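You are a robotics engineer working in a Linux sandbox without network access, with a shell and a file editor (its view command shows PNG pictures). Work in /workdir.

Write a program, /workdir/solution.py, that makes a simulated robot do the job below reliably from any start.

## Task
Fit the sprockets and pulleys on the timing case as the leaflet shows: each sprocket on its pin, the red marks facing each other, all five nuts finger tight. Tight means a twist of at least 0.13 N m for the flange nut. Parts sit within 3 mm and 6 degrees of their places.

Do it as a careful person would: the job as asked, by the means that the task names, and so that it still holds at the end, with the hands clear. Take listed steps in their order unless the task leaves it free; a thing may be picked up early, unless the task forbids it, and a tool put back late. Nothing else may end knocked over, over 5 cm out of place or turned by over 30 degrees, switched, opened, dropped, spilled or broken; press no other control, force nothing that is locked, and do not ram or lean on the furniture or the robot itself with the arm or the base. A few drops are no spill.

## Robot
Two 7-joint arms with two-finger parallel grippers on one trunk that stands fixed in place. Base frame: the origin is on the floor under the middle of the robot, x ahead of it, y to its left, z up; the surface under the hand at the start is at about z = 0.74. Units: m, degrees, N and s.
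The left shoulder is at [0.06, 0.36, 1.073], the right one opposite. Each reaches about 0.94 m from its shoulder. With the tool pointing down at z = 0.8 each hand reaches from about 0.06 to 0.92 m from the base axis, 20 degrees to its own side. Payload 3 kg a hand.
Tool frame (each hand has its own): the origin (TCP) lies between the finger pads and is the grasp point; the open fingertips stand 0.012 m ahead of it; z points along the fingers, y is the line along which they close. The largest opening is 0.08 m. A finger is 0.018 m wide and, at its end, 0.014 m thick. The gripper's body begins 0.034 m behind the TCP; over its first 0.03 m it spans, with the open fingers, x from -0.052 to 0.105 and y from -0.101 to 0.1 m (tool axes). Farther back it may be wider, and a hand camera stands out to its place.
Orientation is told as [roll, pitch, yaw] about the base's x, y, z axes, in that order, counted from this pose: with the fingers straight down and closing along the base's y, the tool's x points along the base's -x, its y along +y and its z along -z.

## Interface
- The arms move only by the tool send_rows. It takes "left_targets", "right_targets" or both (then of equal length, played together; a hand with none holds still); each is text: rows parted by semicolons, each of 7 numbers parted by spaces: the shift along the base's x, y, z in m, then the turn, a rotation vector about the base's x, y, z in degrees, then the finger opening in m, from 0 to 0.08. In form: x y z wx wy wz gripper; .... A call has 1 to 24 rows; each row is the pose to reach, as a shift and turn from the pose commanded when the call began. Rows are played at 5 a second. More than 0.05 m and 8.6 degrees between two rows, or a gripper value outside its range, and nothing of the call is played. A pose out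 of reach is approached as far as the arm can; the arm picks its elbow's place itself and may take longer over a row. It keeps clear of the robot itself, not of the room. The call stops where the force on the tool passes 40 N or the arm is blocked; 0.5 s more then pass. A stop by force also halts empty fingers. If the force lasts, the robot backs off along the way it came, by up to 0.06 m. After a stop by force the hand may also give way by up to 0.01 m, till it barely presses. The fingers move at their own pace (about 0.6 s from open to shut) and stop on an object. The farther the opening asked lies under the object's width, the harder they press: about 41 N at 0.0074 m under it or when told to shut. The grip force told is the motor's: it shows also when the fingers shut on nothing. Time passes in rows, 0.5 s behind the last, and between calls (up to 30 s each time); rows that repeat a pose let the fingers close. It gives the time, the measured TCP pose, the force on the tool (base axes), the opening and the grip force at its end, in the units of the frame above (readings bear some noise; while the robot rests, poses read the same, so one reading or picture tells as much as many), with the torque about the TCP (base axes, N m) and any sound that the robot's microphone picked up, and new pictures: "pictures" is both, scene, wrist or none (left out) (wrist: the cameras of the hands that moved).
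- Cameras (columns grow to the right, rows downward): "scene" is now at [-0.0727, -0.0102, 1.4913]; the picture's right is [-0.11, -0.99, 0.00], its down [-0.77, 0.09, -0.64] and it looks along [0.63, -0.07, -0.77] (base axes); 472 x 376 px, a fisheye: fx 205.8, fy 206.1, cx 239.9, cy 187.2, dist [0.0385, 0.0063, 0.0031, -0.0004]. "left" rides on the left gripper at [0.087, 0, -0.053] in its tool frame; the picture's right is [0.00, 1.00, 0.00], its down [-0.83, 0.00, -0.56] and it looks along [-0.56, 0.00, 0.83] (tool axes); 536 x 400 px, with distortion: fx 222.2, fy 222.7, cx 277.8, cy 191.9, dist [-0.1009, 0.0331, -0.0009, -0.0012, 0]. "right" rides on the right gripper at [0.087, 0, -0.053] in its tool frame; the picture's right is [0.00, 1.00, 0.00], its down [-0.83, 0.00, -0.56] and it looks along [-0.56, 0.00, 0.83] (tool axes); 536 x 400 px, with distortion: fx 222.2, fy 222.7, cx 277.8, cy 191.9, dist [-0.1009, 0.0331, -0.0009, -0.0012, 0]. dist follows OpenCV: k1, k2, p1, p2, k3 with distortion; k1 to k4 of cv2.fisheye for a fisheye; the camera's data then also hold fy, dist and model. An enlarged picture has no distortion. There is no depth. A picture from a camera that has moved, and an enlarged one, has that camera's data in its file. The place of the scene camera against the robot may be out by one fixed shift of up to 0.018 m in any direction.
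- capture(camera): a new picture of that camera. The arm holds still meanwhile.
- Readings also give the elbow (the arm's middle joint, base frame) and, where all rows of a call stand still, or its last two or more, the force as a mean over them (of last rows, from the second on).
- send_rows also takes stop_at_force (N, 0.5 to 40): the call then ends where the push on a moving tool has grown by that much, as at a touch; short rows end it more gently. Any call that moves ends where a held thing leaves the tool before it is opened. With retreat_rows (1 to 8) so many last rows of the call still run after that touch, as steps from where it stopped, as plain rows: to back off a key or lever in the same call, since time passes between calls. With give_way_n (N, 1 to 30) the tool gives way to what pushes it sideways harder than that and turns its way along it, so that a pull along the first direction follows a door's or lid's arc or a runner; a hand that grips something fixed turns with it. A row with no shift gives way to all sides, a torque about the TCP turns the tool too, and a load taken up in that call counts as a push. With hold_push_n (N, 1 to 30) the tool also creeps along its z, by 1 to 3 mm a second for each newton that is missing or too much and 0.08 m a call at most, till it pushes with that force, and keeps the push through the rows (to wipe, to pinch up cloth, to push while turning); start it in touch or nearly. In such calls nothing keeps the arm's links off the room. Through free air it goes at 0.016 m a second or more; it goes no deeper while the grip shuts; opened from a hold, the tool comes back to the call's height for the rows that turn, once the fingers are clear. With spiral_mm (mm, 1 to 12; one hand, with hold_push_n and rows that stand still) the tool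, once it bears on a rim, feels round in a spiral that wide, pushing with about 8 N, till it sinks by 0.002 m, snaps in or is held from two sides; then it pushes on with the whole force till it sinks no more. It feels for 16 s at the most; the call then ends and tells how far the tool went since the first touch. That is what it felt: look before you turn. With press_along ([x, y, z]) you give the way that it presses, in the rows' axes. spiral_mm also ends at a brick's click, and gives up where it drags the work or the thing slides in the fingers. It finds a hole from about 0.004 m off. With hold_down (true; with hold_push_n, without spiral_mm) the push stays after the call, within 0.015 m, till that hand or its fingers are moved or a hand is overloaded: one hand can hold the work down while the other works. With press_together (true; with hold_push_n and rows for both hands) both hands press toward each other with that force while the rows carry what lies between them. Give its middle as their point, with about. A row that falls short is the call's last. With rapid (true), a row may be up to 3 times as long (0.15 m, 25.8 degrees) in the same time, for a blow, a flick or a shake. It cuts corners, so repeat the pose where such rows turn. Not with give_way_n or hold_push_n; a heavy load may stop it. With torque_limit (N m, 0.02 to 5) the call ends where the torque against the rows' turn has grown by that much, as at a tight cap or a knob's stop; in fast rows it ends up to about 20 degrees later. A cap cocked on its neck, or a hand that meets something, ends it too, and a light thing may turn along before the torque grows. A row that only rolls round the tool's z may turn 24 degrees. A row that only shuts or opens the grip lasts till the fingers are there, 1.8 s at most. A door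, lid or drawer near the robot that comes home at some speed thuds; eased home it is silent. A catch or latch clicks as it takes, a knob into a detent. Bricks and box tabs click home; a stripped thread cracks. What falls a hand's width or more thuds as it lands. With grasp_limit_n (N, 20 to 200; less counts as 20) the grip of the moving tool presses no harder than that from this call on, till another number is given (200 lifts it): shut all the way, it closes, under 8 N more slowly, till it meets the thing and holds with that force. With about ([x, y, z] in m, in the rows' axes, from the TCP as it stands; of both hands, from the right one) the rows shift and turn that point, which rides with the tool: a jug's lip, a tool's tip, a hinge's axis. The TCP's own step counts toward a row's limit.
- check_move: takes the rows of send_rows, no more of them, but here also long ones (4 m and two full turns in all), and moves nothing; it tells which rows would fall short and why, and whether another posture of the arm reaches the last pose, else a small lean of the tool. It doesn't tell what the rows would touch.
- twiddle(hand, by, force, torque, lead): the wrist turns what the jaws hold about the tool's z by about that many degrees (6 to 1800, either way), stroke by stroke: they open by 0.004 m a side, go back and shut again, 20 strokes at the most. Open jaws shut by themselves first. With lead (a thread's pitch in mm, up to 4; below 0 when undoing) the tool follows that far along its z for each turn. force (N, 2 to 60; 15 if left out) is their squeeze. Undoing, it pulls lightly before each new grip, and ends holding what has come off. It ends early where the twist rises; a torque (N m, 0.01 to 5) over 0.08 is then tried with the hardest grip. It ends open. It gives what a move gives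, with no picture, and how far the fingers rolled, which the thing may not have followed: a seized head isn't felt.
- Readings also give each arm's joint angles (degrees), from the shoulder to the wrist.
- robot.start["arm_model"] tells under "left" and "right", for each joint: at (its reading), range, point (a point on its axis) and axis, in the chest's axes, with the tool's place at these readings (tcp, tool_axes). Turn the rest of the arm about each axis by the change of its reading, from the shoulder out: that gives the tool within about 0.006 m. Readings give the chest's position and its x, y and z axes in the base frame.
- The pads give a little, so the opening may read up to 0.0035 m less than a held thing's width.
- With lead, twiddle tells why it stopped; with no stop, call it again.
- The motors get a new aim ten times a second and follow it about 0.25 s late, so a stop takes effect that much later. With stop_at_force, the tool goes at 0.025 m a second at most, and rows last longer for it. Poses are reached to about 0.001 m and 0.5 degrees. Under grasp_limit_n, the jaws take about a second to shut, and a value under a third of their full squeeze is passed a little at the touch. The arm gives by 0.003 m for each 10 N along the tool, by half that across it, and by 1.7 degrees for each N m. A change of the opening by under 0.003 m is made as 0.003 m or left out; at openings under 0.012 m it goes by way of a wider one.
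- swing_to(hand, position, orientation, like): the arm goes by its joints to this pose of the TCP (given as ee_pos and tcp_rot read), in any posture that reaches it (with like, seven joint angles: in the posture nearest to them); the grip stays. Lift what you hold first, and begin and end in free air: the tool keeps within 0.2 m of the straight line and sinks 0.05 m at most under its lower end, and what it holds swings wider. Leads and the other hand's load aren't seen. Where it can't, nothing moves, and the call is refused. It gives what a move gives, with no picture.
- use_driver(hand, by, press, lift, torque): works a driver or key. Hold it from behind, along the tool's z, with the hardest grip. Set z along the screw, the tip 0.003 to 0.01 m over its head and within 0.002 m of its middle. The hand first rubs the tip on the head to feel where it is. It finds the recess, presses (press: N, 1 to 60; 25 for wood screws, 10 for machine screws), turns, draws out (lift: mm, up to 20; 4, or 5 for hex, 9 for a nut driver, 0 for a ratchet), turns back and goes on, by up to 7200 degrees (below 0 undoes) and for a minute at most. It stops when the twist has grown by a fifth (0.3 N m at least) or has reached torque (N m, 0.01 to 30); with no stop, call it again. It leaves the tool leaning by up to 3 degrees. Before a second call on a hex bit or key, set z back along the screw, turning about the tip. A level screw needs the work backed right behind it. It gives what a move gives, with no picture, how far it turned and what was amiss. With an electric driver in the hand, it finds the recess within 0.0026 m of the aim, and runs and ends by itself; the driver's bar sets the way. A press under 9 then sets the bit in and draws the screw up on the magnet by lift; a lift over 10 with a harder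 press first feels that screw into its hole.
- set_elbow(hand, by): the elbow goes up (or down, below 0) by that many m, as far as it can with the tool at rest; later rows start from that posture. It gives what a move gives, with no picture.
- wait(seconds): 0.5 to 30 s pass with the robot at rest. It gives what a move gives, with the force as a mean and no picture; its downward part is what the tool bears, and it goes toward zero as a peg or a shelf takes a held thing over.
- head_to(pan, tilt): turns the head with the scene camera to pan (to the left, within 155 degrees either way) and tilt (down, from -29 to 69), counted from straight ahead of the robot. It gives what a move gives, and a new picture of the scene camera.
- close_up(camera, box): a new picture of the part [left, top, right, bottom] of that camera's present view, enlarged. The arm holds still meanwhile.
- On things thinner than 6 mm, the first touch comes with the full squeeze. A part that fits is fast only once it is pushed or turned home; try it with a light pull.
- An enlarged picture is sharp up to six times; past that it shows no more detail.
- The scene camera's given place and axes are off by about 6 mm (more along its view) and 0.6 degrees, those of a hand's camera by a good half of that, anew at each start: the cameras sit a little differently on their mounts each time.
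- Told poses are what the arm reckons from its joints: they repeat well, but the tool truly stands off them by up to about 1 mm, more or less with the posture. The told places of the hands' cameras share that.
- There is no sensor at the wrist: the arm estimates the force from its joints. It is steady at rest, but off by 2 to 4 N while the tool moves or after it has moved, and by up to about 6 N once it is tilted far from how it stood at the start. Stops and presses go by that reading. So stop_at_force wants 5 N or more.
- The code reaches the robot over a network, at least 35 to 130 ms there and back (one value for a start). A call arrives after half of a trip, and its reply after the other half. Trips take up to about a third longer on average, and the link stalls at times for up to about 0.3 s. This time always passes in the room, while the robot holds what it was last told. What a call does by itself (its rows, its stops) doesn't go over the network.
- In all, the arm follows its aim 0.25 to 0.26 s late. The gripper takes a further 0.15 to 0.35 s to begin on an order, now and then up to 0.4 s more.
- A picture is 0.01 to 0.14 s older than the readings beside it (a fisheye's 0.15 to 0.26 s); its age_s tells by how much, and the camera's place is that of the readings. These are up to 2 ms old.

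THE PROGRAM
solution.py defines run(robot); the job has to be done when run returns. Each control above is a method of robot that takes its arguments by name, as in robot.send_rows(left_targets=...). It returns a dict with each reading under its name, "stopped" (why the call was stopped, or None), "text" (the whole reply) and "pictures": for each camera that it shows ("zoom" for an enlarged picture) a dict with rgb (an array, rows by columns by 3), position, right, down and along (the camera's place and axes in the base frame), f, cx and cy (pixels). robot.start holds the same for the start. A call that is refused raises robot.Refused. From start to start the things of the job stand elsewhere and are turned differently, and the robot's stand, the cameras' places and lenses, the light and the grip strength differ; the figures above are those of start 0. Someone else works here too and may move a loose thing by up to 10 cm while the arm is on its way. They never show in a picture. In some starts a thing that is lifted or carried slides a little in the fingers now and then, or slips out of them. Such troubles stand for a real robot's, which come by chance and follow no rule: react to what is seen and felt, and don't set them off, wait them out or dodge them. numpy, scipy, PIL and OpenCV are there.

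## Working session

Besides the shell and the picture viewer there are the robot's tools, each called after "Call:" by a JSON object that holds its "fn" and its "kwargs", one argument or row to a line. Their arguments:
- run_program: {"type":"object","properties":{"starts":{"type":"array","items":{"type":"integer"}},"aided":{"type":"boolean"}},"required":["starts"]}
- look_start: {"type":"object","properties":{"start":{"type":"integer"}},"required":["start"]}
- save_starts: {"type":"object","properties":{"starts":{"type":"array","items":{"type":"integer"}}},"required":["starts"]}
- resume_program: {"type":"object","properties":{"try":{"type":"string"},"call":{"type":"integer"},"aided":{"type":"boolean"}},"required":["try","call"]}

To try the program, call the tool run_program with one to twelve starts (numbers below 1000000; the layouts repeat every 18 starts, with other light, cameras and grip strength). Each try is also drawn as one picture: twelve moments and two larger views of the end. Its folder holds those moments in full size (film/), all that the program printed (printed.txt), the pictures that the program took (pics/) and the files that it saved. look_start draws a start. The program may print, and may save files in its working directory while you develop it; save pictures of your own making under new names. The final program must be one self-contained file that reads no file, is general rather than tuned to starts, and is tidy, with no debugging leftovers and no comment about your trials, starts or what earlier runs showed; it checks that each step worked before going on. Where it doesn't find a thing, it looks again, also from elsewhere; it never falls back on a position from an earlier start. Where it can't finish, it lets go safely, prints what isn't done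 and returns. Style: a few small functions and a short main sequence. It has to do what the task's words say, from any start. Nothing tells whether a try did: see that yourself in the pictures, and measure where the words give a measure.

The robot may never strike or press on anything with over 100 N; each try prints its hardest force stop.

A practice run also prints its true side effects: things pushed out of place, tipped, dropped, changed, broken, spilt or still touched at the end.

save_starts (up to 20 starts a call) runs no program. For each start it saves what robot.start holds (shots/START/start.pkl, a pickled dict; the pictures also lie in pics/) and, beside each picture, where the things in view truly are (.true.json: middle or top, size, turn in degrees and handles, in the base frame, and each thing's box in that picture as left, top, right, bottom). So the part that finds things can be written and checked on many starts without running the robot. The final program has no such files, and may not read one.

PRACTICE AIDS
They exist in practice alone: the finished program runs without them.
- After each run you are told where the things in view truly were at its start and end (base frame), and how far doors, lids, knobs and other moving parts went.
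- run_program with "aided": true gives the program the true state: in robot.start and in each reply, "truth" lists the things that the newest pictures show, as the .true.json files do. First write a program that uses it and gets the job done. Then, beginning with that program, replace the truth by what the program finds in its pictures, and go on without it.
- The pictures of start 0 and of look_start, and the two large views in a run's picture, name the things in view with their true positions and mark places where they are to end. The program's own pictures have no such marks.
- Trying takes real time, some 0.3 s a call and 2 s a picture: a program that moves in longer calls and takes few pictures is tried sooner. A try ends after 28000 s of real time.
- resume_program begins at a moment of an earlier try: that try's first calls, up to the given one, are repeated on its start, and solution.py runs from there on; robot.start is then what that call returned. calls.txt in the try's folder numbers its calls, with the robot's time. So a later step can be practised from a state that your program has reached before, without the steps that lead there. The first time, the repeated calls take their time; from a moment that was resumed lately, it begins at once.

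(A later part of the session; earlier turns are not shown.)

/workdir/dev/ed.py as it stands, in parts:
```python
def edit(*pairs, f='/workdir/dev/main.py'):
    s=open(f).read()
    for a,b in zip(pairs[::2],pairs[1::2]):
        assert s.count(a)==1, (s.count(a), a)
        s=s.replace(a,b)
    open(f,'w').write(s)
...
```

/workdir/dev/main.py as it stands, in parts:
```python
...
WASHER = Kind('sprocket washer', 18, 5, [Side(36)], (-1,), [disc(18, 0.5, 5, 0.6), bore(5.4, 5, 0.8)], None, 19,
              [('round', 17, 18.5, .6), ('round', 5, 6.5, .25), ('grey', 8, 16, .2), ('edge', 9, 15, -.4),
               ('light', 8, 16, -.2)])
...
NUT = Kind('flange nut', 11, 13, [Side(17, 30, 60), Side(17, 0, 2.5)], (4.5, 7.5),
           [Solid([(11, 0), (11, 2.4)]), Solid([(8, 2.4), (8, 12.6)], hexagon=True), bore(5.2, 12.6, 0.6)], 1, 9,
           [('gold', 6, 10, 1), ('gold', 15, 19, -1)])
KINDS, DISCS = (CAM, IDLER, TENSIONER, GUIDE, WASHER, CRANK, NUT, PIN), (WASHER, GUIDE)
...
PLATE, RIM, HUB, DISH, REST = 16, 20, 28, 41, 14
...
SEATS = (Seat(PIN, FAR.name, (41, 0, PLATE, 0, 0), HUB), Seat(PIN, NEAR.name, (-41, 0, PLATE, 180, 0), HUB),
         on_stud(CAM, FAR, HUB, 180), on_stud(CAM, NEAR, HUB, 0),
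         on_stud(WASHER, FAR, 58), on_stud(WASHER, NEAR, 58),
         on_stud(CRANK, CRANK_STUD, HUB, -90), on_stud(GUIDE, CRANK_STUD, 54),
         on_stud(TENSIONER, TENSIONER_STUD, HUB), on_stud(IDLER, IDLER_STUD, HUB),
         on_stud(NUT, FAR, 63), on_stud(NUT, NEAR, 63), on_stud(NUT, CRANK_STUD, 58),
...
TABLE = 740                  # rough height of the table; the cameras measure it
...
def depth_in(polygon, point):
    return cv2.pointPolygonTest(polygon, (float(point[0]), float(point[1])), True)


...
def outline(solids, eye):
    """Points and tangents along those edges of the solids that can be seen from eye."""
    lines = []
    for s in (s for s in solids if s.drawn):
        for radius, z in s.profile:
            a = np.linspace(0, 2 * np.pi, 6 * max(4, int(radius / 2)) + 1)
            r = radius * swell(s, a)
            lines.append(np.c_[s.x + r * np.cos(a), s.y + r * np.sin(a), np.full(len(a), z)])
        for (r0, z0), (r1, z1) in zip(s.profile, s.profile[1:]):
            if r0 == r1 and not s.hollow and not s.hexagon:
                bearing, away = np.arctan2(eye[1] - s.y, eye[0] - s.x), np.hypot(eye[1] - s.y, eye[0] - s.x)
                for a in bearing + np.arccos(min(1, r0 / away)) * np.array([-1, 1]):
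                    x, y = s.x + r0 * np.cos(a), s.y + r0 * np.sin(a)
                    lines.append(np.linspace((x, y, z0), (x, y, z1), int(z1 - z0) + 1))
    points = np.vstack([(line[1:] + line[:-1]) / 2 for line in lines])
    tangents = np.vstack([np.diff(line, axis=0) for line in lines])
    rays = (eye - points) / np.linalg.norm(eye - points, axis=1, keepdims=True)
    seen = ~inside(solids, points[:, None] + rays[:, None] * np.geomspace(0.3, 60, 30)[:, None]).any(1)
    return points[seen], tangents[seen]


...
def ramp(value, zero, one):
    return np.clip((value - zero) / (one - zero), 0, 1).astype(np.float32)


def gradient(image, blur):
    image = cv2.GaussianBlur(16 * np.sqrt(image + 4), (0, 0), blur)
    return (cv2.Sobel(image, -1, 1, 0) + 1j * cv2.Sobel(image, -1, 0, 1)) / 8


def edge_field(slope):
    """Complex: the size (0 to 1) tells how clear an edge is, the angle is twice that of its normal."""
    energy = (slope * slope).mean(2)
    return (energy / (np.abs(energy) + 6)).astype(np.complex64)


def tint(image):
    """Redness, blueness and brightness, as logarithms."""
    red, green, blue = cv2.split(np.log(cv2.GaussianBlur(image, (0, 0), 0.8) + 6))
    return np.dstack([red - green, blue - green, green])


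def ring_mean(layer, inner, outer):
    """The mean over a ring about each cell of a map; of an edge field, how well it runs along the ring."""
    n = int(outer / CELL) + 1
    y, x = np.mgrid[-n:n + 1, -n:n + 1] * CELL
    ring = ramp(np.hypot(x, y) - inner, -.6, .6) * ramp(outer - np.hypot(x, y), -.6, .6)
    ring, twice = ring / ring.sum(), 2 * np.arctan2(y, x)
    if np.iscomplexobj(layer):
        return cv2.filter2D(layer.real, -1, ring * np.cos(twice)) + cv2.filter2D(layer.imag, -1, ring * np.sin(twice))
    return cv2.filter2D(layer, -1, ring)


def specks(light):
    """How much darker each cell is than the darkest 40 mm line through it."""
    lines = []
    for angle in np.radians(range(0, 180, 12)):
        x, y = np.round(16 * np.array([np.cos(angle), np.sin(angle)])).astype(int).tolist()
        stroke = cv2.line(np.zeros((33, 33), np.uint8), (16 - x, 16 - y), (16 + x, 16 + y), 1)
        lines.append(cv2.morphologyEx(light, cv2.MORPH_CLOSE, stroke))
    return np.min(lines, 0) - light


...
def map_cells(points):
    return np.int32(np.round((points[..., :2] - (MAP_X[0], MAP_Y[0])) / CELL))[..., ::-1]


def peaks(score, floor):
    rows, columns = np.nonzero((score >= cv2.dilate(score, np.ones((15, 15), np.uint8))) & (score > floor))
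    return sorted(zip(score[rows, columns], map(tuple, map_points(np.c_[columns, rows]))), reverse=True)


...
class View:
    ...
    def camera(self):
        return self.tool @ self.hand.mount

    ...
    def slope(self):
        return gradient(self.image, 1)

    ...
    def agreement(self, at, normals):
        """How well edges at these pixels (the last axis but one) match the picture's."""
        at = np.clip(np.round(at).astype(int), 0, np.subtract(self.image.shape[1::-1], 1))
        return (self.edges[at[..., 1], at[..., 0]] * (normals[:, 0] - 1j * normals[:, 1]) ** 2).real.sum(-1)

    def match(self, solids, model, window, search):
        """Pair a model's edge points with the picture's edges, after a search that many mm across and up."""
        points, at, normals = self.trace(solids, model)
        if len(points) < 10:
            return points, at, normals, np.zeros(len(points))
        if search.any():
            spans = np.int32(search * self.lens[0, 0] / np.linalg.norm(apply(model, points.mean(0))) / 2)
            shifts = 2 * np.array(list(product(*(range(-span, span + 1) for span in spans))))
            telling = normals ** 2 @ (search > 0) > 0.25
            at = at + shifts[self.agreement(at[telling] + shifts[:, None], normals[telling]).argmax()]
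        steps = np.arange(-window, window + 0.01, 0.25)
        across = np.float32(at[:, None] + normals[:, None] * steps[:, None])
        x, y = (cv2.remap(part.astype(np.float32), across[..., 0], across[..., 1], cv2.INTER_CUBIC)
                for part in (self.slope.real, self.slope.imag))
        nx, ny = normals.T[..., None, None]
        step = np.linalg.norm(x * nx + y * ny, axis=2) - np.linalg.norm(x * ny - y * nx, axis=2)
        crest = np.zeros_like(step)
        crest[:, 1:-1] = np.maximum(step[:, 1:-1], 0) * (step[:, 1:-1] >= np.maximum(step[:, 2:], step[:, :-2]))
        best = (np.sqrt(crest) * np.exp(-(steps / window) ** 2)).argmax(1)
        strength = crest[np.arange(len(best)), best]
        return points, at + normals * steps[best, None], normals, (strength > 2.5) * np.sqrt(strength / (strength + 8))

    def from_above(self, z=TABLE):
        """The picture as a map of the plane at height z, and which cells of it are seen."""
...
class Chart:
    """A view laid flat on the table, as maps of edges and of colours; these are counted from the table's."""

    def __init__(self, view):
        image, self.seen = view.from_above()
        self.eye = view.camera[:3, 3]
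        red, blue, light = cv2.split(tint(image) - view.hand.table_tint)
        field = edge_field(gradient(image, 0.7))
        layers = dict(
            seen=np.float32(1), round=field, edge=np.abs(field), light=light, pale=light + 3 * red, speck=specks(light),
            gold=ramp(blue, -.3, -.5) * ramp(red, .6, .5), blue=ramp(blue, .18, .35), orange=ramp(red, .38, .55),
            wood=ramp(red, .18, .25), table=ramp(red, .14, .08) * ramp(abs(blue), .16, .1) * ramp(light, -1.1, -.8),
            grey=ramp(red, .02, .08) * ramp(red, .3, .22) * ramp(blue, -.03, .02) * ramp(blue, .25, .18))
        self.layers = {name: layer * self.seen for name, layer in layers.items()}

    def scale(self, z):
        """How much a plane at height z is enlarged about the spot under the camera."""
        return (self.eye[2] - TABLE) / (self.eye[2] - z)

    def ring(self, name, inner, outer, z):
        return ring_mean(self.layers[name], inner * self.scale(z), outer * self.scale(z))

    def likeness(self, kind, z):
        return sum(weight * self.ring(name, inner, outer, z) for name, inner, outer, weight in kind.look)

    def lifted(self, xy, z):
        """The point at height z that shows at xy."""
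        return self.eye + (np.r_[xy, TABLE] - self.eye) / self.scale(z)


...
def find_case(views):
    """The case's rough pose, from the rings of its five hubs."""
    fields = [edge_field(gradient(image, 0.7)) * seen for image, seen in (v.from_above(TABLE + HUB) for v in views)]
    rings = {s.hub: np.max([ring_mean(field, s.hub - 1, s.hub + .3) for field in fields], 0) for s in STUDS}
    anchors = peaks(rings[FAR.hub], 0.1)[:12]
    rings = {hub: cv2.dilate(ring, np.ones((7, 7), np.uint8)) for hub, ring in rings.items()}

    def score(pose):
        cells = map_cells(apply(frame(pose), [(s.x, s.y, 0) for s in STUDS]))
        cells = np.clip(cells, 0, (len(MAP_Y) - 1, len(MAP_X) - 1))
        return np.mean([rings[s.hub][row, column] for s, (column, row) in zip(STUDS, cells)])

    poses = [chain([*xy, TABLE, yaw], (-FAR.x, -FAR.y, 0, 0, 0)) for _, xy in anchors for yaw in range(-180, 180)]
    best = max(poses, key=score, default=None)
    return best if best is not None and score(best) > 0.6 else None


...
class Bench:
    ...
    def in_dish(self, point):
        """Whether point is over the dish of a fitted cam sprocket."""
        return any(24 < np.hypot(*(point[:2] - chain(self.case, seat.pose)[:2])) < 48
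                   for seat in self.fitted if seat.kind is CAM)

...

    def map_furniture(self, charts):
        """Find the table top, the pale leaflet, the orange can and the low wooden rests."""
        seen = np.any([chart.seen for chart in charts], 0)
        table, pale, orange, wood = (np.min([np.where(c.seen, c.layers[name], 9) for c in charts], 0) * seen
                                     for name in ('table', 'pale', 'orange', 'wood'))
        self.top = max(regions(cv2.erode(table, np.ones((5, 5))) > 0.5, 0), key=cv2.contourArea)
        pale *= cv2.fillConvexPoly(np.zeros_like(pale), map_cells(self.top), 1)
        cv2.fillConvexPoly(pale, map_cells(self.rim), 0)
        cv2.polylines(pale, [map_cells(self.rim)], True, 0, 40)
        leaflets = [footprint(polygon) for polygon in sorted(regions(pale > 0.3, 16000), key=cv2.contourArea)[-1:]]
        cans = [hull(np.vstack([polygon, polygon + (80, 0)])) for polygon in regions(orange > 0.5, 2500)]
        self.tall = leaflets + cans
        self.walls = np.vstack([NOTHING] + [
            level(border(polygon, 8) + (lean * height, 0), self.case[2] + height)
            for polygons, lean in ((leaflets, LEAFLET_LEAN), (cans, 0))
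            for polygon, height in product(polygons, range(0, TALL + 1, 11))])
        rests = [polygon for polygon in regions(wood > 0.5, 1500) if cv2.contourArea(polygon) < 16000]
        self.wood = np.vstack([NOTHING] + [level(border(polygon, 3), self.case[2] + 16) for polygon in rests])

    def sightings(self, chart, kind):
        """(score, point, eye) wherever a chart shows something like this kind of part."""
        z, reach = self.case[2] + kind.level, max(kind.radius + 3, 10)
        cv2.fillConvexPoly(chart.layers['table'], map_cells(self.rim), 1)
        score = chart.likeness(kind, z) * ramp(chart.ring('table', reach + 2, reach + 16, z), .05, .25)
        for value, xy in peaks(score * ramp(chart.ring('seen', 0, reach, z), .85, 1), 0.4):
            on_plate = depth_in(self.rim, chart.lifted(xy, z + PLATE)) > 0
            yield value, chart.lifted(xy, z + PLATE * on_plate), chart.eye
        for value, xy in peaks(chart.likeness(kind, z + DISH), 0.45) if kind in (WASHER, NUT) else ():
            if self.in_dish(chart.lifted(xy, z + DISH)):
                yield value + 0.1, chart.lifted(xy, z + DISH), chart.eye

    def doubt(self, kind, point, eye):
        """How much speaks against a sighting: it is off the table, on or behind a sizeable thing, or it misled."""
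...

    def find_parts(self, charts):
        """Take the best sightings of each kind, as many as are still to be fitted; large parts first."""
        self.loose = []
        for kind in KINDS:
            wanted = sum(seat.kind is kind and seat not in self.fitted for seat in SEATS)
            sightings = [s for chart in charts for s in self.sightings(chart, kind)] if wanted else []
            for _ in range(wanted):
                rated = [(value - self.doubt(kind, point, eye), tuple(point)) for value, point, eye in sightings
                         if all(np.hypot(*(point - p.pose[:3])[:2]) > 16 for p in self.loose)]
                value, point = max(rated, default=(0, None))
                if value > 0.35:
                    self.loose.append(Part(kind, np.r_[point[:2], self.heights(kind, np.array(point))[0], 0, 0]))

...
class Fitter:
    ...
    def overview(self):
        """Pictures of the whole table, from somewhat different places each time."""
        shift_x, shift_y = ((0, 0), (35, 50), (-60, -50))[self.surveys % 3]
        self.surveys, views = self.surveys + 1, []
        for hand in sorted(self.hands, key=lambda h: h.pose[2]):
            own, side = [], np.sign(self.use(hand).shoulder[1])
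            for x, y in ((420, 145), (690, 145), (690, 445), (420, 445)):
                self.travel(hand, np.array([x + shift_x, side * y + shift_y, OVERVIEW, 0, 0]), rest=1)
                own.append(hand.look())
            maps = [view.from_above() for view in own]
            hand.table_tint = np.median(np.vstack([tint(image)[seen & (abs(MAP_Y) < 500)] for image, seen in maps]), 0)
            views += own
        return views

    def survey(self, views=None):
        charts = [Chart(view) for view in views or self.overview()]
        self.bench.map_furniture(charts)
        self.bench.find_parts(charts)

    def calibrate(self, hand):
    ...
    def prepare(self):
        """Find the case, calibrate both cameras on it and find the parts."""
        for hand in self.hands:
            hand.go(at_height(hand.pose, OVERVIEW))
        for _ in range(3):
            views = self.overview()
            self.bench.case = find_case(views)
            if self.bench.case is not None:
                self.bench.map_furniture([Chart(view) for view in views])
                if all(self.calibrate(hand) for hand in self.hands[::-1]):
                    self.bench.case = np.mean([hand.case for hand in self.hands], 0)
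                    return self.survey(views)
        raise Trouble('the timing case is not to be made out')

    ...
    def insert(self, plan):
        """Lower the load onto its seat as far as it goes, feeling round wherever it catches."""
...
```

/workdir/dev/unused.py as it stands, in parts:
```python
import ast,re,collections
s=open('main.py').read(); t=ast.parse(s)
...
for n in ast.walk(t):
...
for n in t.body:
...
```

```bash
cd /workdir; cat runs/039_start202/calls.txt | cut -c1-100 | awk '{printf "%s | ", $0} END {print ""}'; ls -la --time-style=full-iso runs/039_start202 runs/039_start202/pics | tail -50; ls -la --time-style=full-iso runs/039_start204/pics | tail -5;  ls -la --time-style=full-iso runs/039_start204; cat dev/replay.py; nproc; free -g; dmesg 2>/dev/null | tail
```

```text
1 1.0 s send_rows | 2 2.0 s send_rows | 3 3.4 s send_rows | 4 4.8 s send_rows | 5 4.9 s close_up | 6 7.1 s send_rows | 7 7.2 s close_up | 8 9.8 s send_rows | 9 9.9 s close_up | 10 12.3 s send_rows | 11 12.4 s close_up | 12 14.5 s send_rows | 13 16.6 s swing_to | 14 19.6 s send_rows | 15 19.7 s close_up | 16 22.1 s send_rows | 17 22.2 s close_up | 18 24.6 s send_rows | 19 24.7 s close_up | 20 26.9 s send_rows | 21 27.0 s close_up | 22 34.6 s send_rows | 23 34.7 s close_up | 24 38.4 s send_rows | 25 38.5 s close_up | 26 41.1 s send_rows | 27 41.2 s close_up | 28 43.6 s send_rows | 29 43.7 s close_up | 30 46.4 s send_rows | 31 46.5 s close_up | 32 49.1 s send_rows | 33 49.2 s close_up | 34 56.0 s send_rows | 35 61.0 s swing_to | 36 65.4 s send_rows | 37 65.5 s close_up | 38 69.2 s send_rows | 39 69.3 s close_up | 40 71.9 s send_rows | 41 72.0 s close_up | 42 74.4 s send_rows | 43 74.5 s close_up | 44 77.2 s send_rows | 45 77.3 s close_up | 46 79.9 s send_rows | 47 80.0 s close_up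 | 
runs/039_start202/pics:
total 6744
drwxr-xr-x 2 agent agent   4096 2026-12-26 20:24:59.105147508 +0000 .
drwxr-xr-x 4 agent agent   4096 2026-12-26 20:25:47.971314723 +0000 ..
-rw-r--r-- 1 agent agent    276 1970-01-01 00:00:00.000000000 +0000 000_left.json
-rw-r--r-- 1 agent agent 270472 1970-01-01 00:00:00.000000000 +0000 000_left.png
-rw-r--r-- 1 agent agent    277 1970-01-01 00:00:00.000000000 +0000 000_right.json
-rw-r--r-- 1 agent agent 323277 1970-01-01 00:00:00.000000000 +0000 000_right.png
-rw-r--r-- 1 agent agent    277 1970-01-01 00:00:00.000000000 +0000 000_scene.json
-rw-r--r-- 1 agent agent 245595 1970-01-01 00:00:00.000000000 +0000 000_scene.png
-rw-r--r-- 1 agent agent    196 1970-01-01 00:00:00.000000000 +0000 005_zoom.json
-rw-r--r-- 1 agent agent 251557 1970-01-01 00:00:00.000000000 +0000 005_zoom.png
-rw-r--r-- 1 agent agent    194 1970-01-01 00:00:00.000000000 +0000 008_zoom.json
-rw-r--r-- 1 agent agent 274601 1970-01-01 00:00:00.000000000 +0000 008_zoom.png
-rw-r--r-- 1 agent agent    196 1970-01-01 00:00:00.000000000 +0000 010_zoom.json
-rw-r--r-- 1 agent agent 249908 1970-01-01 00:00:00.000000000 +0000 010_zoom.png
-rw-r--r-- 1 agent agent    197 1970-01-01 00:00:00.000000000 +0000 013_zoom.json
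-rw-r--r-- 1 agent agent 246088 1970-01-01 00:00:00.000000000 +0000 013_zoom.png
-rw-r--r-- 1 agent agent    195 1970-01-01 00:00:00.000000000 +0000 018_zoom.json
-rw-r--r-- 1 agent agent 323323 1970-01-01 00:00:00.000000000 +0000 018_zoom.png
-rw-r--r-- 1 agent agent    194 1970-01-01 00:00:00.000000000 +0000 020_zoom.json
-rw-r--r-- 1 agent agent 341987 1970-01-01 00:00:00.000000000 +0000 020_zoom.png
-rw-r--r-- 1 agent agent    194 1970-01-01 00:00:00.000000000 +0000 023_zoom.json
-rw-r--r-- 1 agent agent 328050 1970-01-01 00:00:00.000000000 +0000 023_zoom.png
-rw-r--r-- 1 agent agent    196 1970-01-01 00:00:00.000000000 +0000 025_zoom.json
-rw-r--r-- 1 agent agent 313473 1970-01-01 00:00:00.000000000 +0000 025_zoom.png
-rw-r--r-- 1 agent agent    199 1970-01-01 00:00:00.000000000 +0000 028_zoom.json
-rw-r--r-- 1 agent agent 331536 1970-01-01 00:00:00.000000000 +0000 028_zoom.png
-rw-r--r-- 1 agent agent    199 1970-01-01 00:00:00.000000000 +0000 030_zoom.json
-rw-r--r-- 1 agent agent 328276 1970-01-01 00:00:00.000000000 +0000 030_zoom.png
-rw-r--r-- 1 agent agent    198 1970-01-01 00:00:00.000000000 +0000 033_zoom.json
-rw-r--r-- 1 agent agent 337661 1970-01-01 00:00:00.000000000 +0000 033_zoom.png
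-rw-r--r-- 1 agent agent    198 1970-01-01 00:00:00.000000000 +0000 035_zoom.json
-rw-r--r-- 1 agent agent 338739 1970-01-01 00:00:00.000000000 +0000 035_zoom.png
-rw-r--r-- 1 agent agent    199 1970-01-01 00:00:00.000000000 +0000 038_zoom.json
-rw-r--r-- 1 agent agent 338646 1970-01-01 00:00:00.000000000 +0000 038_zoom.png
-rw-r--r-- 1 agent agent    202 1970-01-01 00:00:00.000000000 +0000 040_zoom.json
-rw-r--r-- 1 agent agent 330414 1970-01-01 00:00:00.000000000 +0000 040_zoom.png
-rw-r--r-- 1 agent agent    197 1970-01-01 00:00:00.000000000 +0000 046_zoom.json
-rw-r--r-- 1 agent agent 264420 1970-01-01 00:00:00.000000000 +0000 046_zoom.png
-rw-r--r-- 1 agent agent    198 1970-01-01 00:00:00.000000000 +0000 048_zoom.json
-rw-r--r-- 1 agent agent 268248 1970-01-01 00:00:00.000000000 +0000 048_zoom.png
-rw-r--r-- 1 agent agent    197 1970-01-01 00:00:00.000000000 +0000 051_zoom.json
-rw-r--r-- 1 agent agent 269212 1970-01-01 00:00:00.000000000 +0000 051_zoom.png
-rw-r--r-- 1 agent agent    193 1970-01-01 00:00:00.000000000 +0000 053_zoom.json
-rw-r--r-- 1 agent agent 265890 1970-01-01 00:00:00.000000000 +0000 053_zoom.png
-rw-r--r-- 1 agent agent    200 1970-01-01 00:00:00.000000000 +0000 056_zoom.json
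-rw-r--r-- 1 agent agent 265537 1970-01-01 00:00:00.000000000 +0000 056_zoom.png
-rw-r--r-- 1 agent agent    199 1970-01-01 00:00:00.000000000 +0000 058_zoom.json
-rw-r--r-- 1 agent agent 252279 1970-01-01 00:00:00.000000000 +0000 058_zoom.png
-rw-r--r-- 1 agent agent 283755 1970-01-01 00:00:00.000000000 +0000 057_zoom.png
-rw-r--r-- 1 agent agent    198 1970-01-01 00:00:00.000000000 +0000 060_zoom.json
-rw-r--r-- 1 agent agent 278970 1970-01-01 00:00:00.000000000 +0000 060_zoom.png
-rw-r--r-- 1 agent agent    200 1970-01-01 00:00:00.000000000 +0000 062_zoom.json
-rw-r--r-- 1 agent agent 271034 1970-01-01 00:00:00.000000000 +0000 062_zoom.png
total 1368
drwxr-xr-x   4 agent agent    4096 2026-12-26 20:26:20.119315898 +0000 .
drwxr-xr-x 138 agent agent    4096 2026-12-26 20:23:58.503570500 +0000 ..
-rw-r--r--   1 agent agent     961 1970-01-01 00:00:00.000000000 +0000 calls.txt
drwxr-xr-x   2 agent agent    4096 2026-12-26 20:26:19.443315873 +0000 film
-rw-r--r--   1 agent agent 1310852 1970-01-01 00:00:00.000000000 +0000 film.png
drwxr-xr-x   2 agent agent    4096 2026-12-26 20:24:57.505761073 +0000 pics
-rw-r--r--   1 agent agent       0 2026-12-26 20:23:35.778918644 +0000 printed.txt
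-rw-r--r--   1 agent agent   65279 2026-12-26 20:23:35.251218646 +0000 solution.py
# rebuilds a plain run's calibration and views offline
import sys,glob,json,pickle,os; from main import *
import main
np.set_printoptions(precision=2,suppress=True,linewidth=220)
class Stub:
    class Refused(Exception): pass
def pic(run,n):
    d=json.load(open('/workdir/runs/%s/pics/%03d_zoom.json'%(run,n))); d['rgb']=cv2.imread('/workdir/runs/%s/pics/%03d_zoom.png'%(run,n))[...,::-1].copy(); return d
def numbers(run): return sorted(int(os.path.basename(f).split('_')[0]) for f in glob.glob('/workdir/runs/%s/pics/*zoom.png'%run))
def setup(run):
    r=Stub(); r.start=pickle.load(open('/workdir/shots/0/start.pkl','rb'))
    f='/workdir/shots/%s/start.pkl'%run.split('start')[1]
    if os.path.exists(f): r.start=pickle.load(open(f,'rb'))
    F=Fitter(r); N=numbers(run); H={h.side:h for h in F.hands}
    def overview(ns):
        V=[]
        for own in (ns[:4],ns[4:]):
            h=H['left' if np.mean([pic(run,n)['position'][1] for n in own])>0 else 'right']
            own=[View(h,pic(run,n)) for n in own]; maps=[v.from_above() for v in own]
            h.table_tint=np.median(np.vstack([tint(image)[seen & (abs(MAP_Y) < 500)] for image, seen in maps]), 0); V+=own
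        return V
    F.ov=overview; V=overview(N[:8])
    cache='/workdir/runs/%s/cal.pkl'%run
    if os.path.exists(cache):
        for s,(m,c) in pickle.load(open(cache,'rb')).items(): H[s].mount,H[s].case=m,c
    else:
        F.bench.case=find_case(V); F.travel=lambda *a,**k:None; F.park=lambda h:None
        it=iter(N[8:20])
        for h in F.hands[::-1]:
            h.look=lambda h=h: View(h,pic(run,next(it))); F.calibrate(h)
        pickle.dump({s:(h.mount,h.case) for s,h in H.items()},open(cache,'wb'))
    F.bench.case=np.mean([h.case for h in F.hands],0); F.H=H; F.N=N; F.V=V
    F.view=lambda side,n: View(H[side],pic(run,n))
    return F
def draw(w,kind,pose,k=1):
    im=cv2.resize(w.image.astype('u1'),None,fx=k,fy=k,interpolation=cv2.INTER_CUBIC)
    for u in w.trace(kind.solids,np.linalg.inv(w.camera)@frame(pose)@frame(kind.lie))[1]: cv2.circle(im,(int(u[0]*k+k/2),int(u[1]*k+k/2)),1,(255,0,255),-1)
    return im[::-1,::-1,::-1].copy()
def show(ims,cols):
    while len(ims)%cols: ims.append(ims[0]*0)
    cv2.imwrite('/workdir/pics/t.png',np.vstack([np.hstack(ims[i:i+cols]) for i in range(0,len(ims),cols)]))
2
               total        used        free      shared  buff/cache   available
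Mem:               3           0           3           0           0           3
Swap:              0           0           0
```

View /workdir/runs/039_start202/film.png

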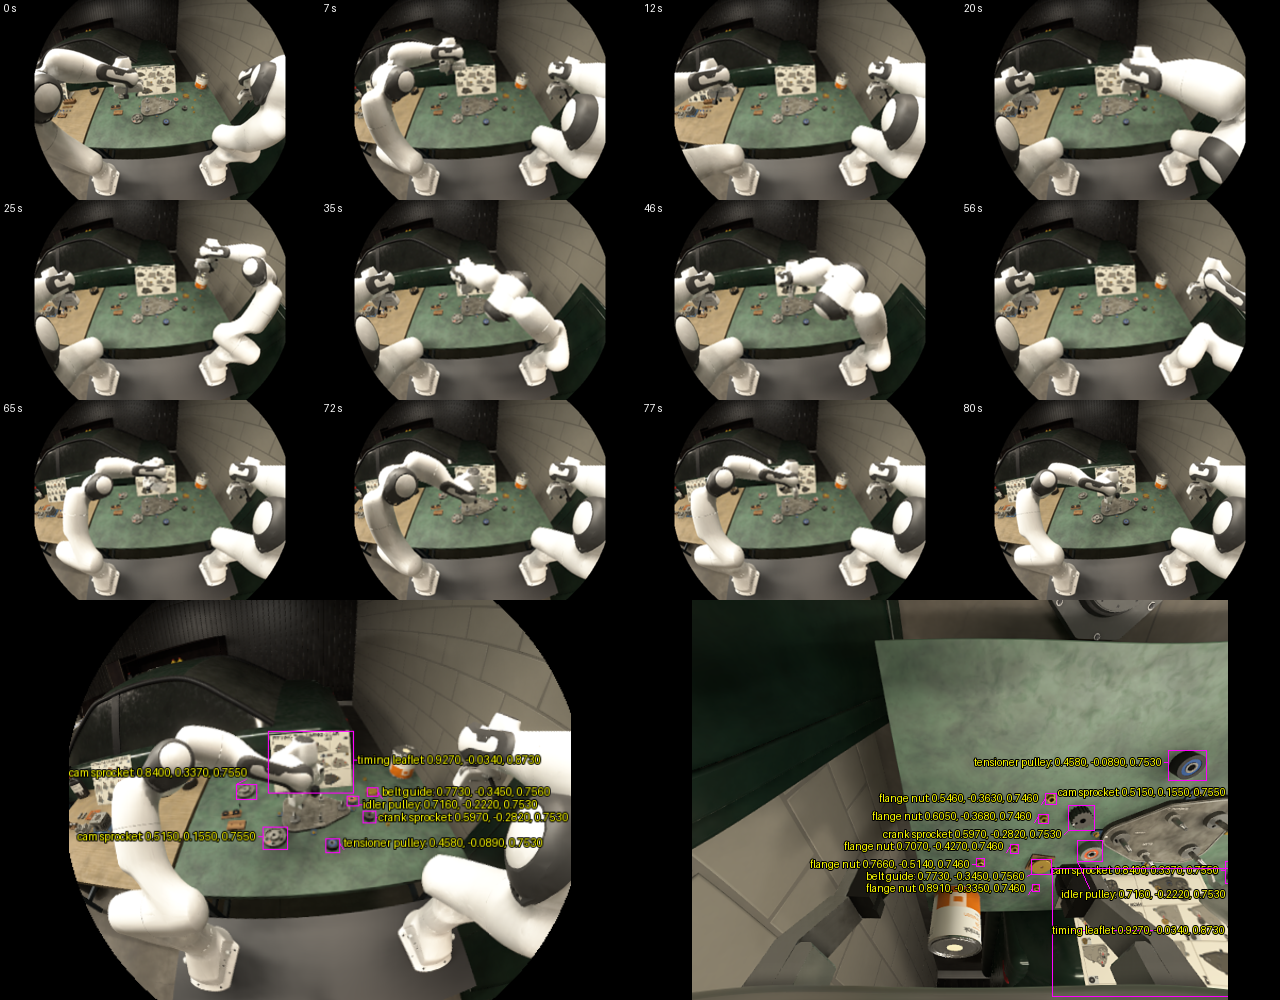

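```bash
cd /workdir/dev; cat ed.py; cat > /tmp/e.py <<'E'
import sys; sys.path.insert(0,'/workdir/dev')
from ed import *
edit('''    return (cv2.Sobel(image, -1, 1, 0) + 1j * cv2.Sobel(image, -1, 0, 1)) / 8
''','''    slope = 1j * cv2.Sobel(image, -1, 0, 1, scale=1 / 8)
    slope.real = cv2.Sobel(image, -1, 1, 0, scale=1 / 8)
    return slope
''',
'''    energy = (slope * slope).mean(2)
''','''    energy = np.einsum('ijk,ijk->ij', slope, slope) / 3
''',
'''    lines = []
    for angle in np.radians(range(0, 180, 12)):''','''    darkest = np.inf
    for angle in np.radians(range(0, 180, 12)):''',
'''        lines.append(cv2.morphologyEx(light, cv2.MORPH_CLOSE, stroke))
    return np.min(lines, 0) - light
''','''        darkest = np.minimum(darkest, cv2.morphologyEx(light, cv2.MORPH_CLOSE, stroke))
    return darkest - light
''',
'''            at = at + shifts[self.agreement(at[telling] + shifts[:, None], normals[telling]).argmax()]
''','''            scores = [self.agreement(at[telling] + batch[:, None], normals[telling])
                      for batch in np.array_split(shifts, len(shifts) // 200 + 1)]
            at = at + shifts[np.concatenate(scores).argmax()]
''',
'''def ring_mean(layer, inner, outer):''','''def colour_layers(image, table_tint):
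    """How much each cell of a map looks like each material; its colours are counted from the table's."""
    red, blue, light = cv2.split(tint(image) - table_tint)
    return dict(
        light=light, pale=light + 3 * red, gold=ramp(blue, -.3, -.5) * ramp(red, .6, .5), blue=ramp(blue, .18, .35),
        orange=ramp(red, .38, .55), wood=ramp(red, .18, .25),
        table=ramp(red, .14, .08) * ramp(abs(blue), .16, .1) * ramp(light, -1.1, -.8),
        grey=ramp(red, .02, .08) * ramp(red, .3, .22) * ramp(blue, -.03, .02) * ramp(blue, .25, .18))


def ring_mean(layer, inner, outer):''',
'''    """A view laid flat on the table, as maps of edges and of colours; these are counted from the table's."""
''','''    """A view laid flat on the table, as maps of edges and of colours. These are large: keep one at a time."""
''',
'''        image, self.seen = view.from_above()
        self.eye = view.camera[:3, 3]
        red, blue, light = cv2.split(tint(image) - view.hand.table_tint)
        field = edge_field(gradient(image, 0.7))
        layers = dict(
            seen=np.float32(1), round=field, edge=np.abs(field), light=light, pale=light + 3 * red, speck=specks(light),
            gold=ramp(blue, -.3, -.5) * ramp(red, .6, .5), blue=ramp(blue, .18, .35), orange=ramp(red, .38, .55),
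            wood=ramp(red, .18, .25), table=ramp(red, .14, .08) * ramp(abs(blue), .16, .1) * ramp(light, -1.1, -.8),
            grey=ramp(red, .02, .08) * ramp(red, .3, .22) * ramp(blue, -.03, .02) * ramp(blue, .25, .18))
        self.layers = {name: layer * self.seen for name, layer in layers.items()}
''','''        image, seen = view.from_above()
        field = edge_field(gradient(image, 0.7))
        self.eye, self.layers = view.camera[:3, 3], colour_layers(image, view.hand.table_tint)
        self.layers.update(seen=np.float32(seen), round=field, edge=np.abs(field), speck=specks(self.layers['light']))
        for layer in self.layers.values():
            layer *= seen
''',
'''    fields = [edge_field(gradient(image, 0.7)) * seen for image, seen in (v.from_above(TABLE + HUB) for v in views)]
    rings = {s.hub: np.max([ring_mean(field, s.hub - 1, s.hub + .3) for field in fields], 0) for s in STUDS}
''','''    rings = {s.hub: -1 for s in STUDS}
    for image, seen in (view.from_above(TABLE + HUB) for view in views):
        field = edge_field(gradient(image, 0.7)) * seen
        rings = {hub: np.maximum(ring, ring_mean(field, hub - 1, hub + .3)) for hub, ring in rings.items()}
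''',
'''    def map_furniture(self, charts):
        """Find the table top, the pale leaflet, the orange can and the low wooden rests."""
        seen = np.any([chart.seen for chart in charts], 0)
        table, pale, orange, wood = (np.min([np.where(c.seen, c.layers[name], 9) for c in charts], 0) * seen
                                     for name in ('table', 'pale', 'orange', 'wood'))
''','''    def map_furniture(self, views):
        """Find the table top, the pale leaflet, the orange can and the low wooden rests."""
        least, wanted = np.inf, itemgetter('table', 'pale', 'orange', 'wood')
        for view in views:
            image, seen = view.from_above()
            least = np.minimum(least, np.where(seen, wanted(colour_layers(image, view.hand.table_tint)), np.inf))
        table, pale, orange, wood = np.where(least < np.inf, least, 0)
''',
'''    def sightings(self, chart, kind):
        """(score, point, eye) wherever a chart shows something like this kind of part."""
        z, reach = self.case[2] + kind.level, max(kind.radius + 3, 10)
        cv2.fillConvexPoly(chart.layers['table'], map_cells(self.rim), 1)
        score = chart.likeness(kind, z) * ramp(chart.ring('table', reach + 2, reach + 16, z), .05, .25)
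        for value, xy in peaks(score * ramp(chart.ring('seen', 0, reach, z), .85, 1), 0.4):
            on_plate = depth_in(self.rim, chart.lifted(xy, z + PLATE)) > 0
            yield value, chart.lifted(xy, z + PLATE * on_plate), chart.eye
        for value, xy in peaks(chart.likeness(kind, z + DISH), 0.45) if kind in (WASHER, NUT) else ():
            if self.in_dish(chart.lifted(xy, z + DISH)):
                yield value + 0.1, chart.lifted(xy, z + DISH), chart.eye
''','''    def wanted(self, kind):
        return sum(seat.kind is kind and seat not in self.fitted for seat in SEATS)

    def sightings(self, chart):
        """(kind, score, point, eye) wherever a chart shows something like a part that is still wanted."""
        cv2.fillConvexPoly(chart.layers['table'], map_cells(self.rim), 1)
        for kind in filter(self.wanted, KINDS):
            z, reach = self.case[2] + kind.level, max(kind.radius + 3, 10)
            score = chart.likeness(kind, z) * ramp(chart.ring('table', reach + 2, reach + 16, z), .05, .25)
            for value, xy in peaks(score * ramp(chart.ring('seen', 0, reach, z), .85, 1), 0.4):
                on_plate = depth_in(self.rim, chart.lifted(xy, z + PLATE)) > 0
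                yield kind, value, chart.lifted(xy, z + PLATE * on_plate), chart.eye
            for value, xy in peaks(chart.likeness(kind, z + DISH), 0.45) if kind in (WASHER, NUT) else ():
                if self.in_dish(chart.lifted(xy, z + DISH)):
                    yield kind, value + 0.1, chart.lifted(xy, z + DISH), chart.eye
''',
'''    def find_parts(self, charts):
        """Take the best sightings of each kind, as many as are still to be fitted; large parts first."""
        self.loose = []
        for kind in KINDS:
            wanted = sum(seat.kind is kind and seat not in self.fitted for seat in SEATS)
            sightings = [s for chart in charts for s in self.sightings(chart, kind)] if wanted else []
            for _ in range(wanted):
                rated = [(value - self.doubt(kind, point, eye), tuple(point)) for value, point, eye in sightings
                         if all(np.hypot(*(point - p.pose[:3])[:2]) > 16 for p in self.loose)]
''','''    def find_parts(self, views):
        """Take the best sightings of each kind, as many as are still to be fitted; large parts first."""
        self.loose, sightings = [], [sighting for view in views for sighting in self.sightings(Chart(view))]
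        for kind in KINDS:
            for _ in range(self.wanted(kind)):
                rated = [(value - self.doubt(kind, point, eye), tuple(point)) for k, value, point, eye in sightings
                         if k is kind and all(np.hypot(*(point - p.pose[:3])[:2]) > 16 for p in self.loose)]
''',
'''            maps = [view.from_above() for view in own]
''','''            maps = (view.from_above() for view in own)
''',
'''        charts = [Chart(view) for view in views or self.overview()]
        self.bench.map_furniture(charts)
        self.bench.find_parts(charts)
''','''        views = views or self.overview()
        self.bench.map_furniture(views)
        self.bench.find_parts(views)
''',
'''                self.bench.map_furniture([Chart(view) for view in views])
''','''                self.bench.map_furniture(views)
''')
E
python /tmp/e.py; sed -i 's/maps=\[v.from_above() for v in own\]/maps=(v.from_above() for v in own)/' replay.py; python mem.py 039_start213; awk 'length>120' main.py; python unused.py; grep -n "Chart\|sightings\|find_parts\|map_furniture" hooks.py
```

```text
def edit(*pairs, f='/workdir/dev/main.py'):
    s=open(f).read()
    for a,b in zip(pairs[::2],pairs[1::2]):
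        assert s.count(a)==1, (s.count(a), a)
        s=s.replace(a,b)
    open(f,'w').write(s)
def between(a,b,new,f='/workdir/dev/main.py'):
    s=open(f).read(); assert s.count(a)==1,(s.count(a),a); i=s.index(a); j=s.index(b,i) if b else len(s); open(f,'w').write(s[:i]+new+s[j:])
begin rss 10 peak 10 cpu 0.0
import rss 90 peak 90 cpu 0.4
setup rss 117 peak 160 cpu 0.7
[660.51  63.49 740.    -1.     0.  ]
find_case rss 149 peak 183 cpu 2.0
survey rss 180 peak 183 cpu 12.5
sum 19970.678832233716 15 10243417.818343831 673514.1968733079 4820.0
65 drive pin [807.92  89.45 740.29   3.     0.  ] 0.827
fit rss 144 peak 180 cpu 12.9
plan rss 144 peak 144 cpu 14.9
101 drive pin [615.73 441.06 740.29  -4.49   0.  ] 0.854
fit rss 144 peak 144 cpu 15.3
plan rss 144 peak 144 cpu 15.3
125 cam sprocket [798.3  262.82 740.29 265.27   0.  ] 0.794
fit rss 144 peak 144 cpu 15.5
plan rss 144 peak 144 cpu 15.6
143 cam sprocket [496.46 218.16 740.29 161.65   0.  ] 0.85
fit rss 144 peak 144 cpu 15.8
plan rss 144 peak 144 cpu 16.0
172 sprocket washer [678.77 333.46 754.29   0.03   0.  ] 0.799
fit rss 144 peak 144 cpu 16.1
plan rss 144 peak 144 cpu 16.2
189 sprocket washer [673.74 389.25 754.29  -0.01   0.  ] 0.732
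fit rss 144 peak 144 cpu 16.4
plan rss 144 peak 144 cpu 16.5
208 crank sprocket [ 772.17 -282.71  740.29  265.25    0.  ] 0.879
fit rss 144 peak 144 cpu 16.6
plan rss 144 peak 144 cpu 16.7
227 belt guide [ 881.48 -379.12  754.29   -5.78    0.  ] 0.845
fit rss 144 peak 144 cpu 16.9
plan rss 144 peak 144 cpu 17.7
260 tensioner pulley [ 654.96 -503.59  740.29    4.1     0.  ] 0.824
fit rss 144 peak 144 cpu 17.9
plan rss 144 peak 144 cpu 18.0
279 idler pulley [ 564.34 -258.87  740.29   -3.59    0.  ] 0.865
fit rss 144 peak 144 cpu 18.1
plan rss 144 peak 144 cpu 18.2
300 flange nut [ 607.24 -188.78  740.29   86.66    0.  ] 0.556
fit rss 144 peak 144 cpu 20.0
plan rss 144 peak 144 cpu 28.7
372 flange nut [ 496.75 -144.65  740.29   42.65    0.  ] 0.657
fit rss 144 peak 144 cpu 29.5
plan rss 144 peak 144 cpu 29.9
437 flange nut [ 610.8  -357.52  740.29    8.06    0.  ] 0.634
fit rss 144 peak 144 cpu 30.7
plan rss 144 peak 144 cpu 30.9
508 flange nut [ 655.7  -390.7   740.29   45.9     0.  ] 0.679
fit rss 144 peak 144 cpu 31.8
plan rss 144 peak 144 cpu 32.0
574 flange nut [ 709.62 -431.15  740.29   10.49    0.  ] 0.624
fit rss 144 peak 144 cpu 32.9
plan rss 144 peak 144 cpu 33.1
__init__ {'layer'}
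67:_wrap(Bench, 'find_parts', lambda s, a, r: ' '.join('%s(%.0f,%.0f)' % (p.kind.name[:5], *p.pose[:2]) for p in s.loose) + ' tall ' + str([(p.min(0).round(), p.max(0).round()) for p in s.tall]))
```

```bash
cd /workdir/dev; cat seats.py pm.py; cd ..; for s in 215 216; do echo == $s; grep -n -v "send_rows$\|close_up$" runs/039_start$s/calls.txt | cut -c1-200| awk '{printf "%s | ", $0} END {print ""}'; done
```

```text
# the program's last close look at each stud/pin hole, from a plain run
import sys,glob,json,cv2,numpy as np
def last(run,x,y,z,before=10**9):
    best=None
    for f in sorted(glob.glob('/workdir/runs/%s/pics/*zoom.json'%run)):
        c=json.load(open(f)); d=np.array([x,y,z])/1e3-c['position']; w=d@c['along']
        u,v=c['f']*(d@c['right'])/w+c['cx'],c['f']*(d@c['down'])/w+c['cy']
        if c['f']>500 and 150<w*1e3<230 and abs(u-268)<60 and abs(v-200)<60 or c['f']>500 and 110<w*1e3<=150 and abs(u-268)<60 and abs(v-200)<60: best=f
    if best is None: return np.zeros((300,402,3),'u1')
    im=cv2.resize(cv2.imread(best[:-4]+'png')[::-1,::-1],(402,300)); cv2.putText(im,run[9:]+' '+best.split('/')[-1][:3],(5,22),0,.7,(0,255,255),2); return im
rows=[]
for a in sys.argv[1:]:
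    run,x,y,*what=a.split(':'); x=float(x); y=float(y)
    P=[(x+41,y,768),(x-41,y,768),(0,0,0),(0,0,0),(0,0,0)] if what else [(x+57,y,809),(x-57,y,809),(x,y-225,804),(x-66,y-117,801),(x+66,y-130,801)]
    rows.append(np.hstack([last(run,*p) for p in P]))
cv2.imwrite('/workdir/pics/t.png',np.vstack(rows))
# montage of a plain run's pictures: pm.py cols width RUNDIR n n n ...
import sys,cv2,numpy as np
cols,w=int(sys.argv[1]),int(sys.argv[2]); ims=[]; run=None
for a in sys.argv[3:]:
    if 'start' in a: run=a; continue
    im=cv2.imread('/workdir/runs/%s/pics/%03d_zoom.png'%(run,int(a)))[::-1,::-1]
    im=cv2.resize(im,(w,int(w*400/536)),interpolation=cv2.INTER_AREA); cv2.putText(im,a,(5,22),0,.7,(0,255,255),2); ims.append(im)
while len(ims)%cols: ims.append(ims[0]*0)
cv2.imwrite('/workdir/pics/t.png',np.vstack([np.hstack(ims[i:i+cols]) for i in range(0,len(ims),cols)]))
== 215
4:4 5.8 s swing_to | 14:14 17.6 s swing_to | 24:24 34.7 s swing_to | 38:38 62.2 s swing_to | 111:111 202.9 s swing_to | 227:227 389.6 s swing_to | 237:237 408.2 s swing_to | 253:253 444.2 s swing_to | 293:293 508.1 s swing_to | 303:303 529.5 s swing_to | 345:345 707.5 s twiddle | 363:363 774.2 s twiddle | 382:382 850.7 s twiddle | 400:400 870.5 s twiddle | 419:419 892.5 s twiddle | 442:442 921.8 s swing_to | 449:449 945.9 s twiddle | 477:477 1038.4 s twiddle | 495:495 1105.2 s twiddle | 514:514 1180.5 s twiddle | 537:537 1267.1 s twiddle | 555:555 1334.5 s twiddle | 574:574 1401.8 s twiddle | 602:602 1492.1 s twiddle | 620:620 1558.9 s twiddle | 639:639 1627.2 s twiddle | 665:665 1716.4 s twiddle | 683:683 1783.1 s twiddle | 702:702 1858.2 s twiddle | 
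== 216
4:4 6.6 s swing_to | 23:23 34.5 s swing_to | 37:37 61.0 s swing_to | 263:263 487.3 s twiddle | 281:281 554.8 s twiddle | 300:300 630.1 s twiddle | 325:325 716.5 s twiddle | 343:343 784.7 s twiddle | 362:362 861.4 s twiddle | 386:386 944.9 s twiddle | 404:404 1012.5 s twiddle | 423:423 1090.9 s twiddle | 449:449 1188.5 s twiddle | 467:467 1255.1 s twiddle | 486:486 1321.6 s twiddle | 512:512 1411.7 s twiddle | 530:530 1478.1 s twiddle | 549:549 1552.5 s twiddle | 
```

View /workdir/runs/039_start215/film.png

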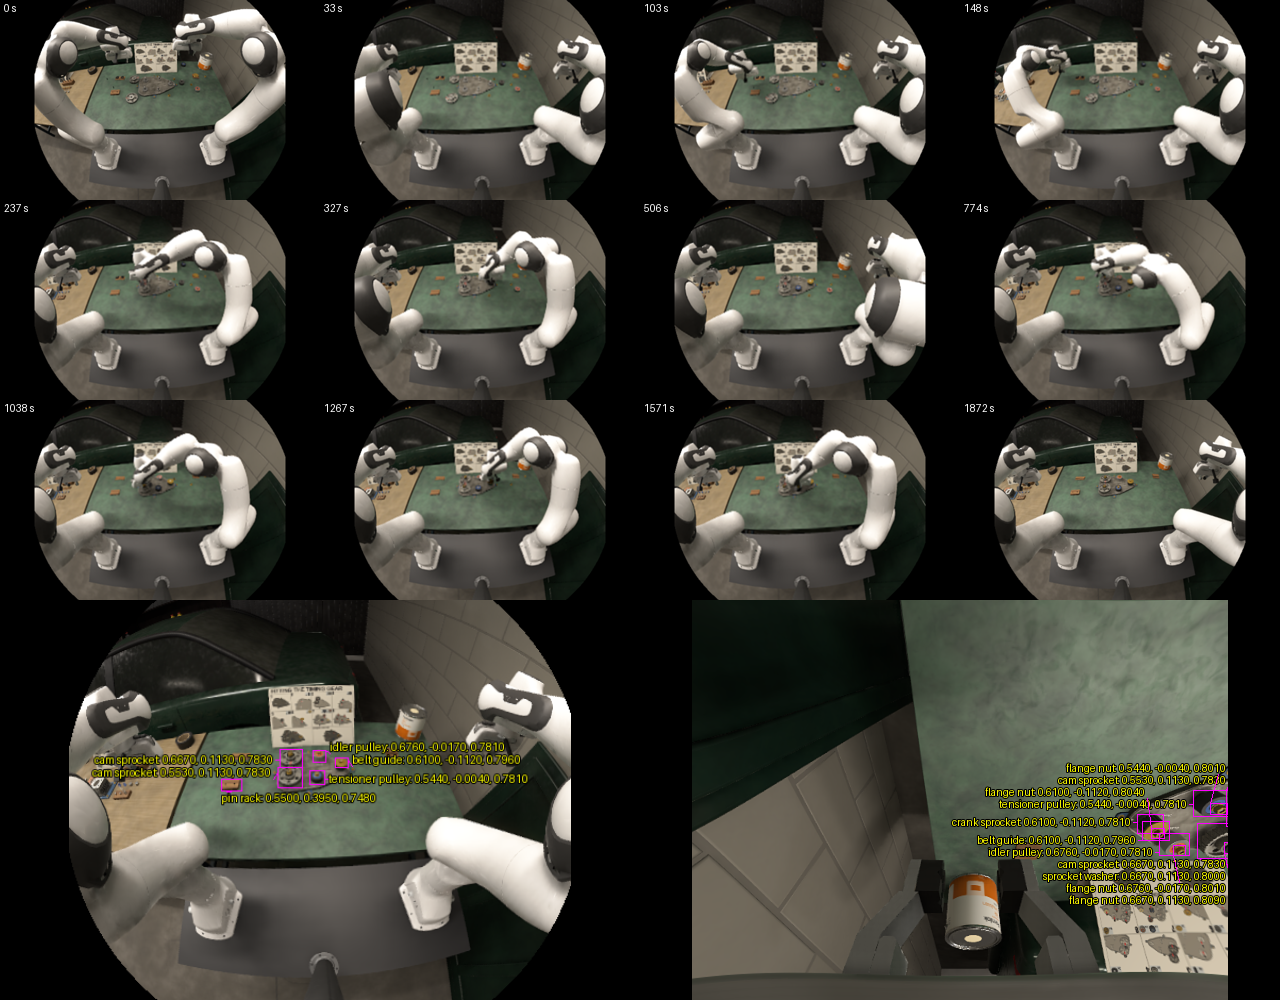

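```bash
cd /workdir/dev; python seats.py 039_start215:610:113 039_start216:710:13 039_start210:660:-37:pins 039_start213:660:63:pins
```

```text
(no output)
```

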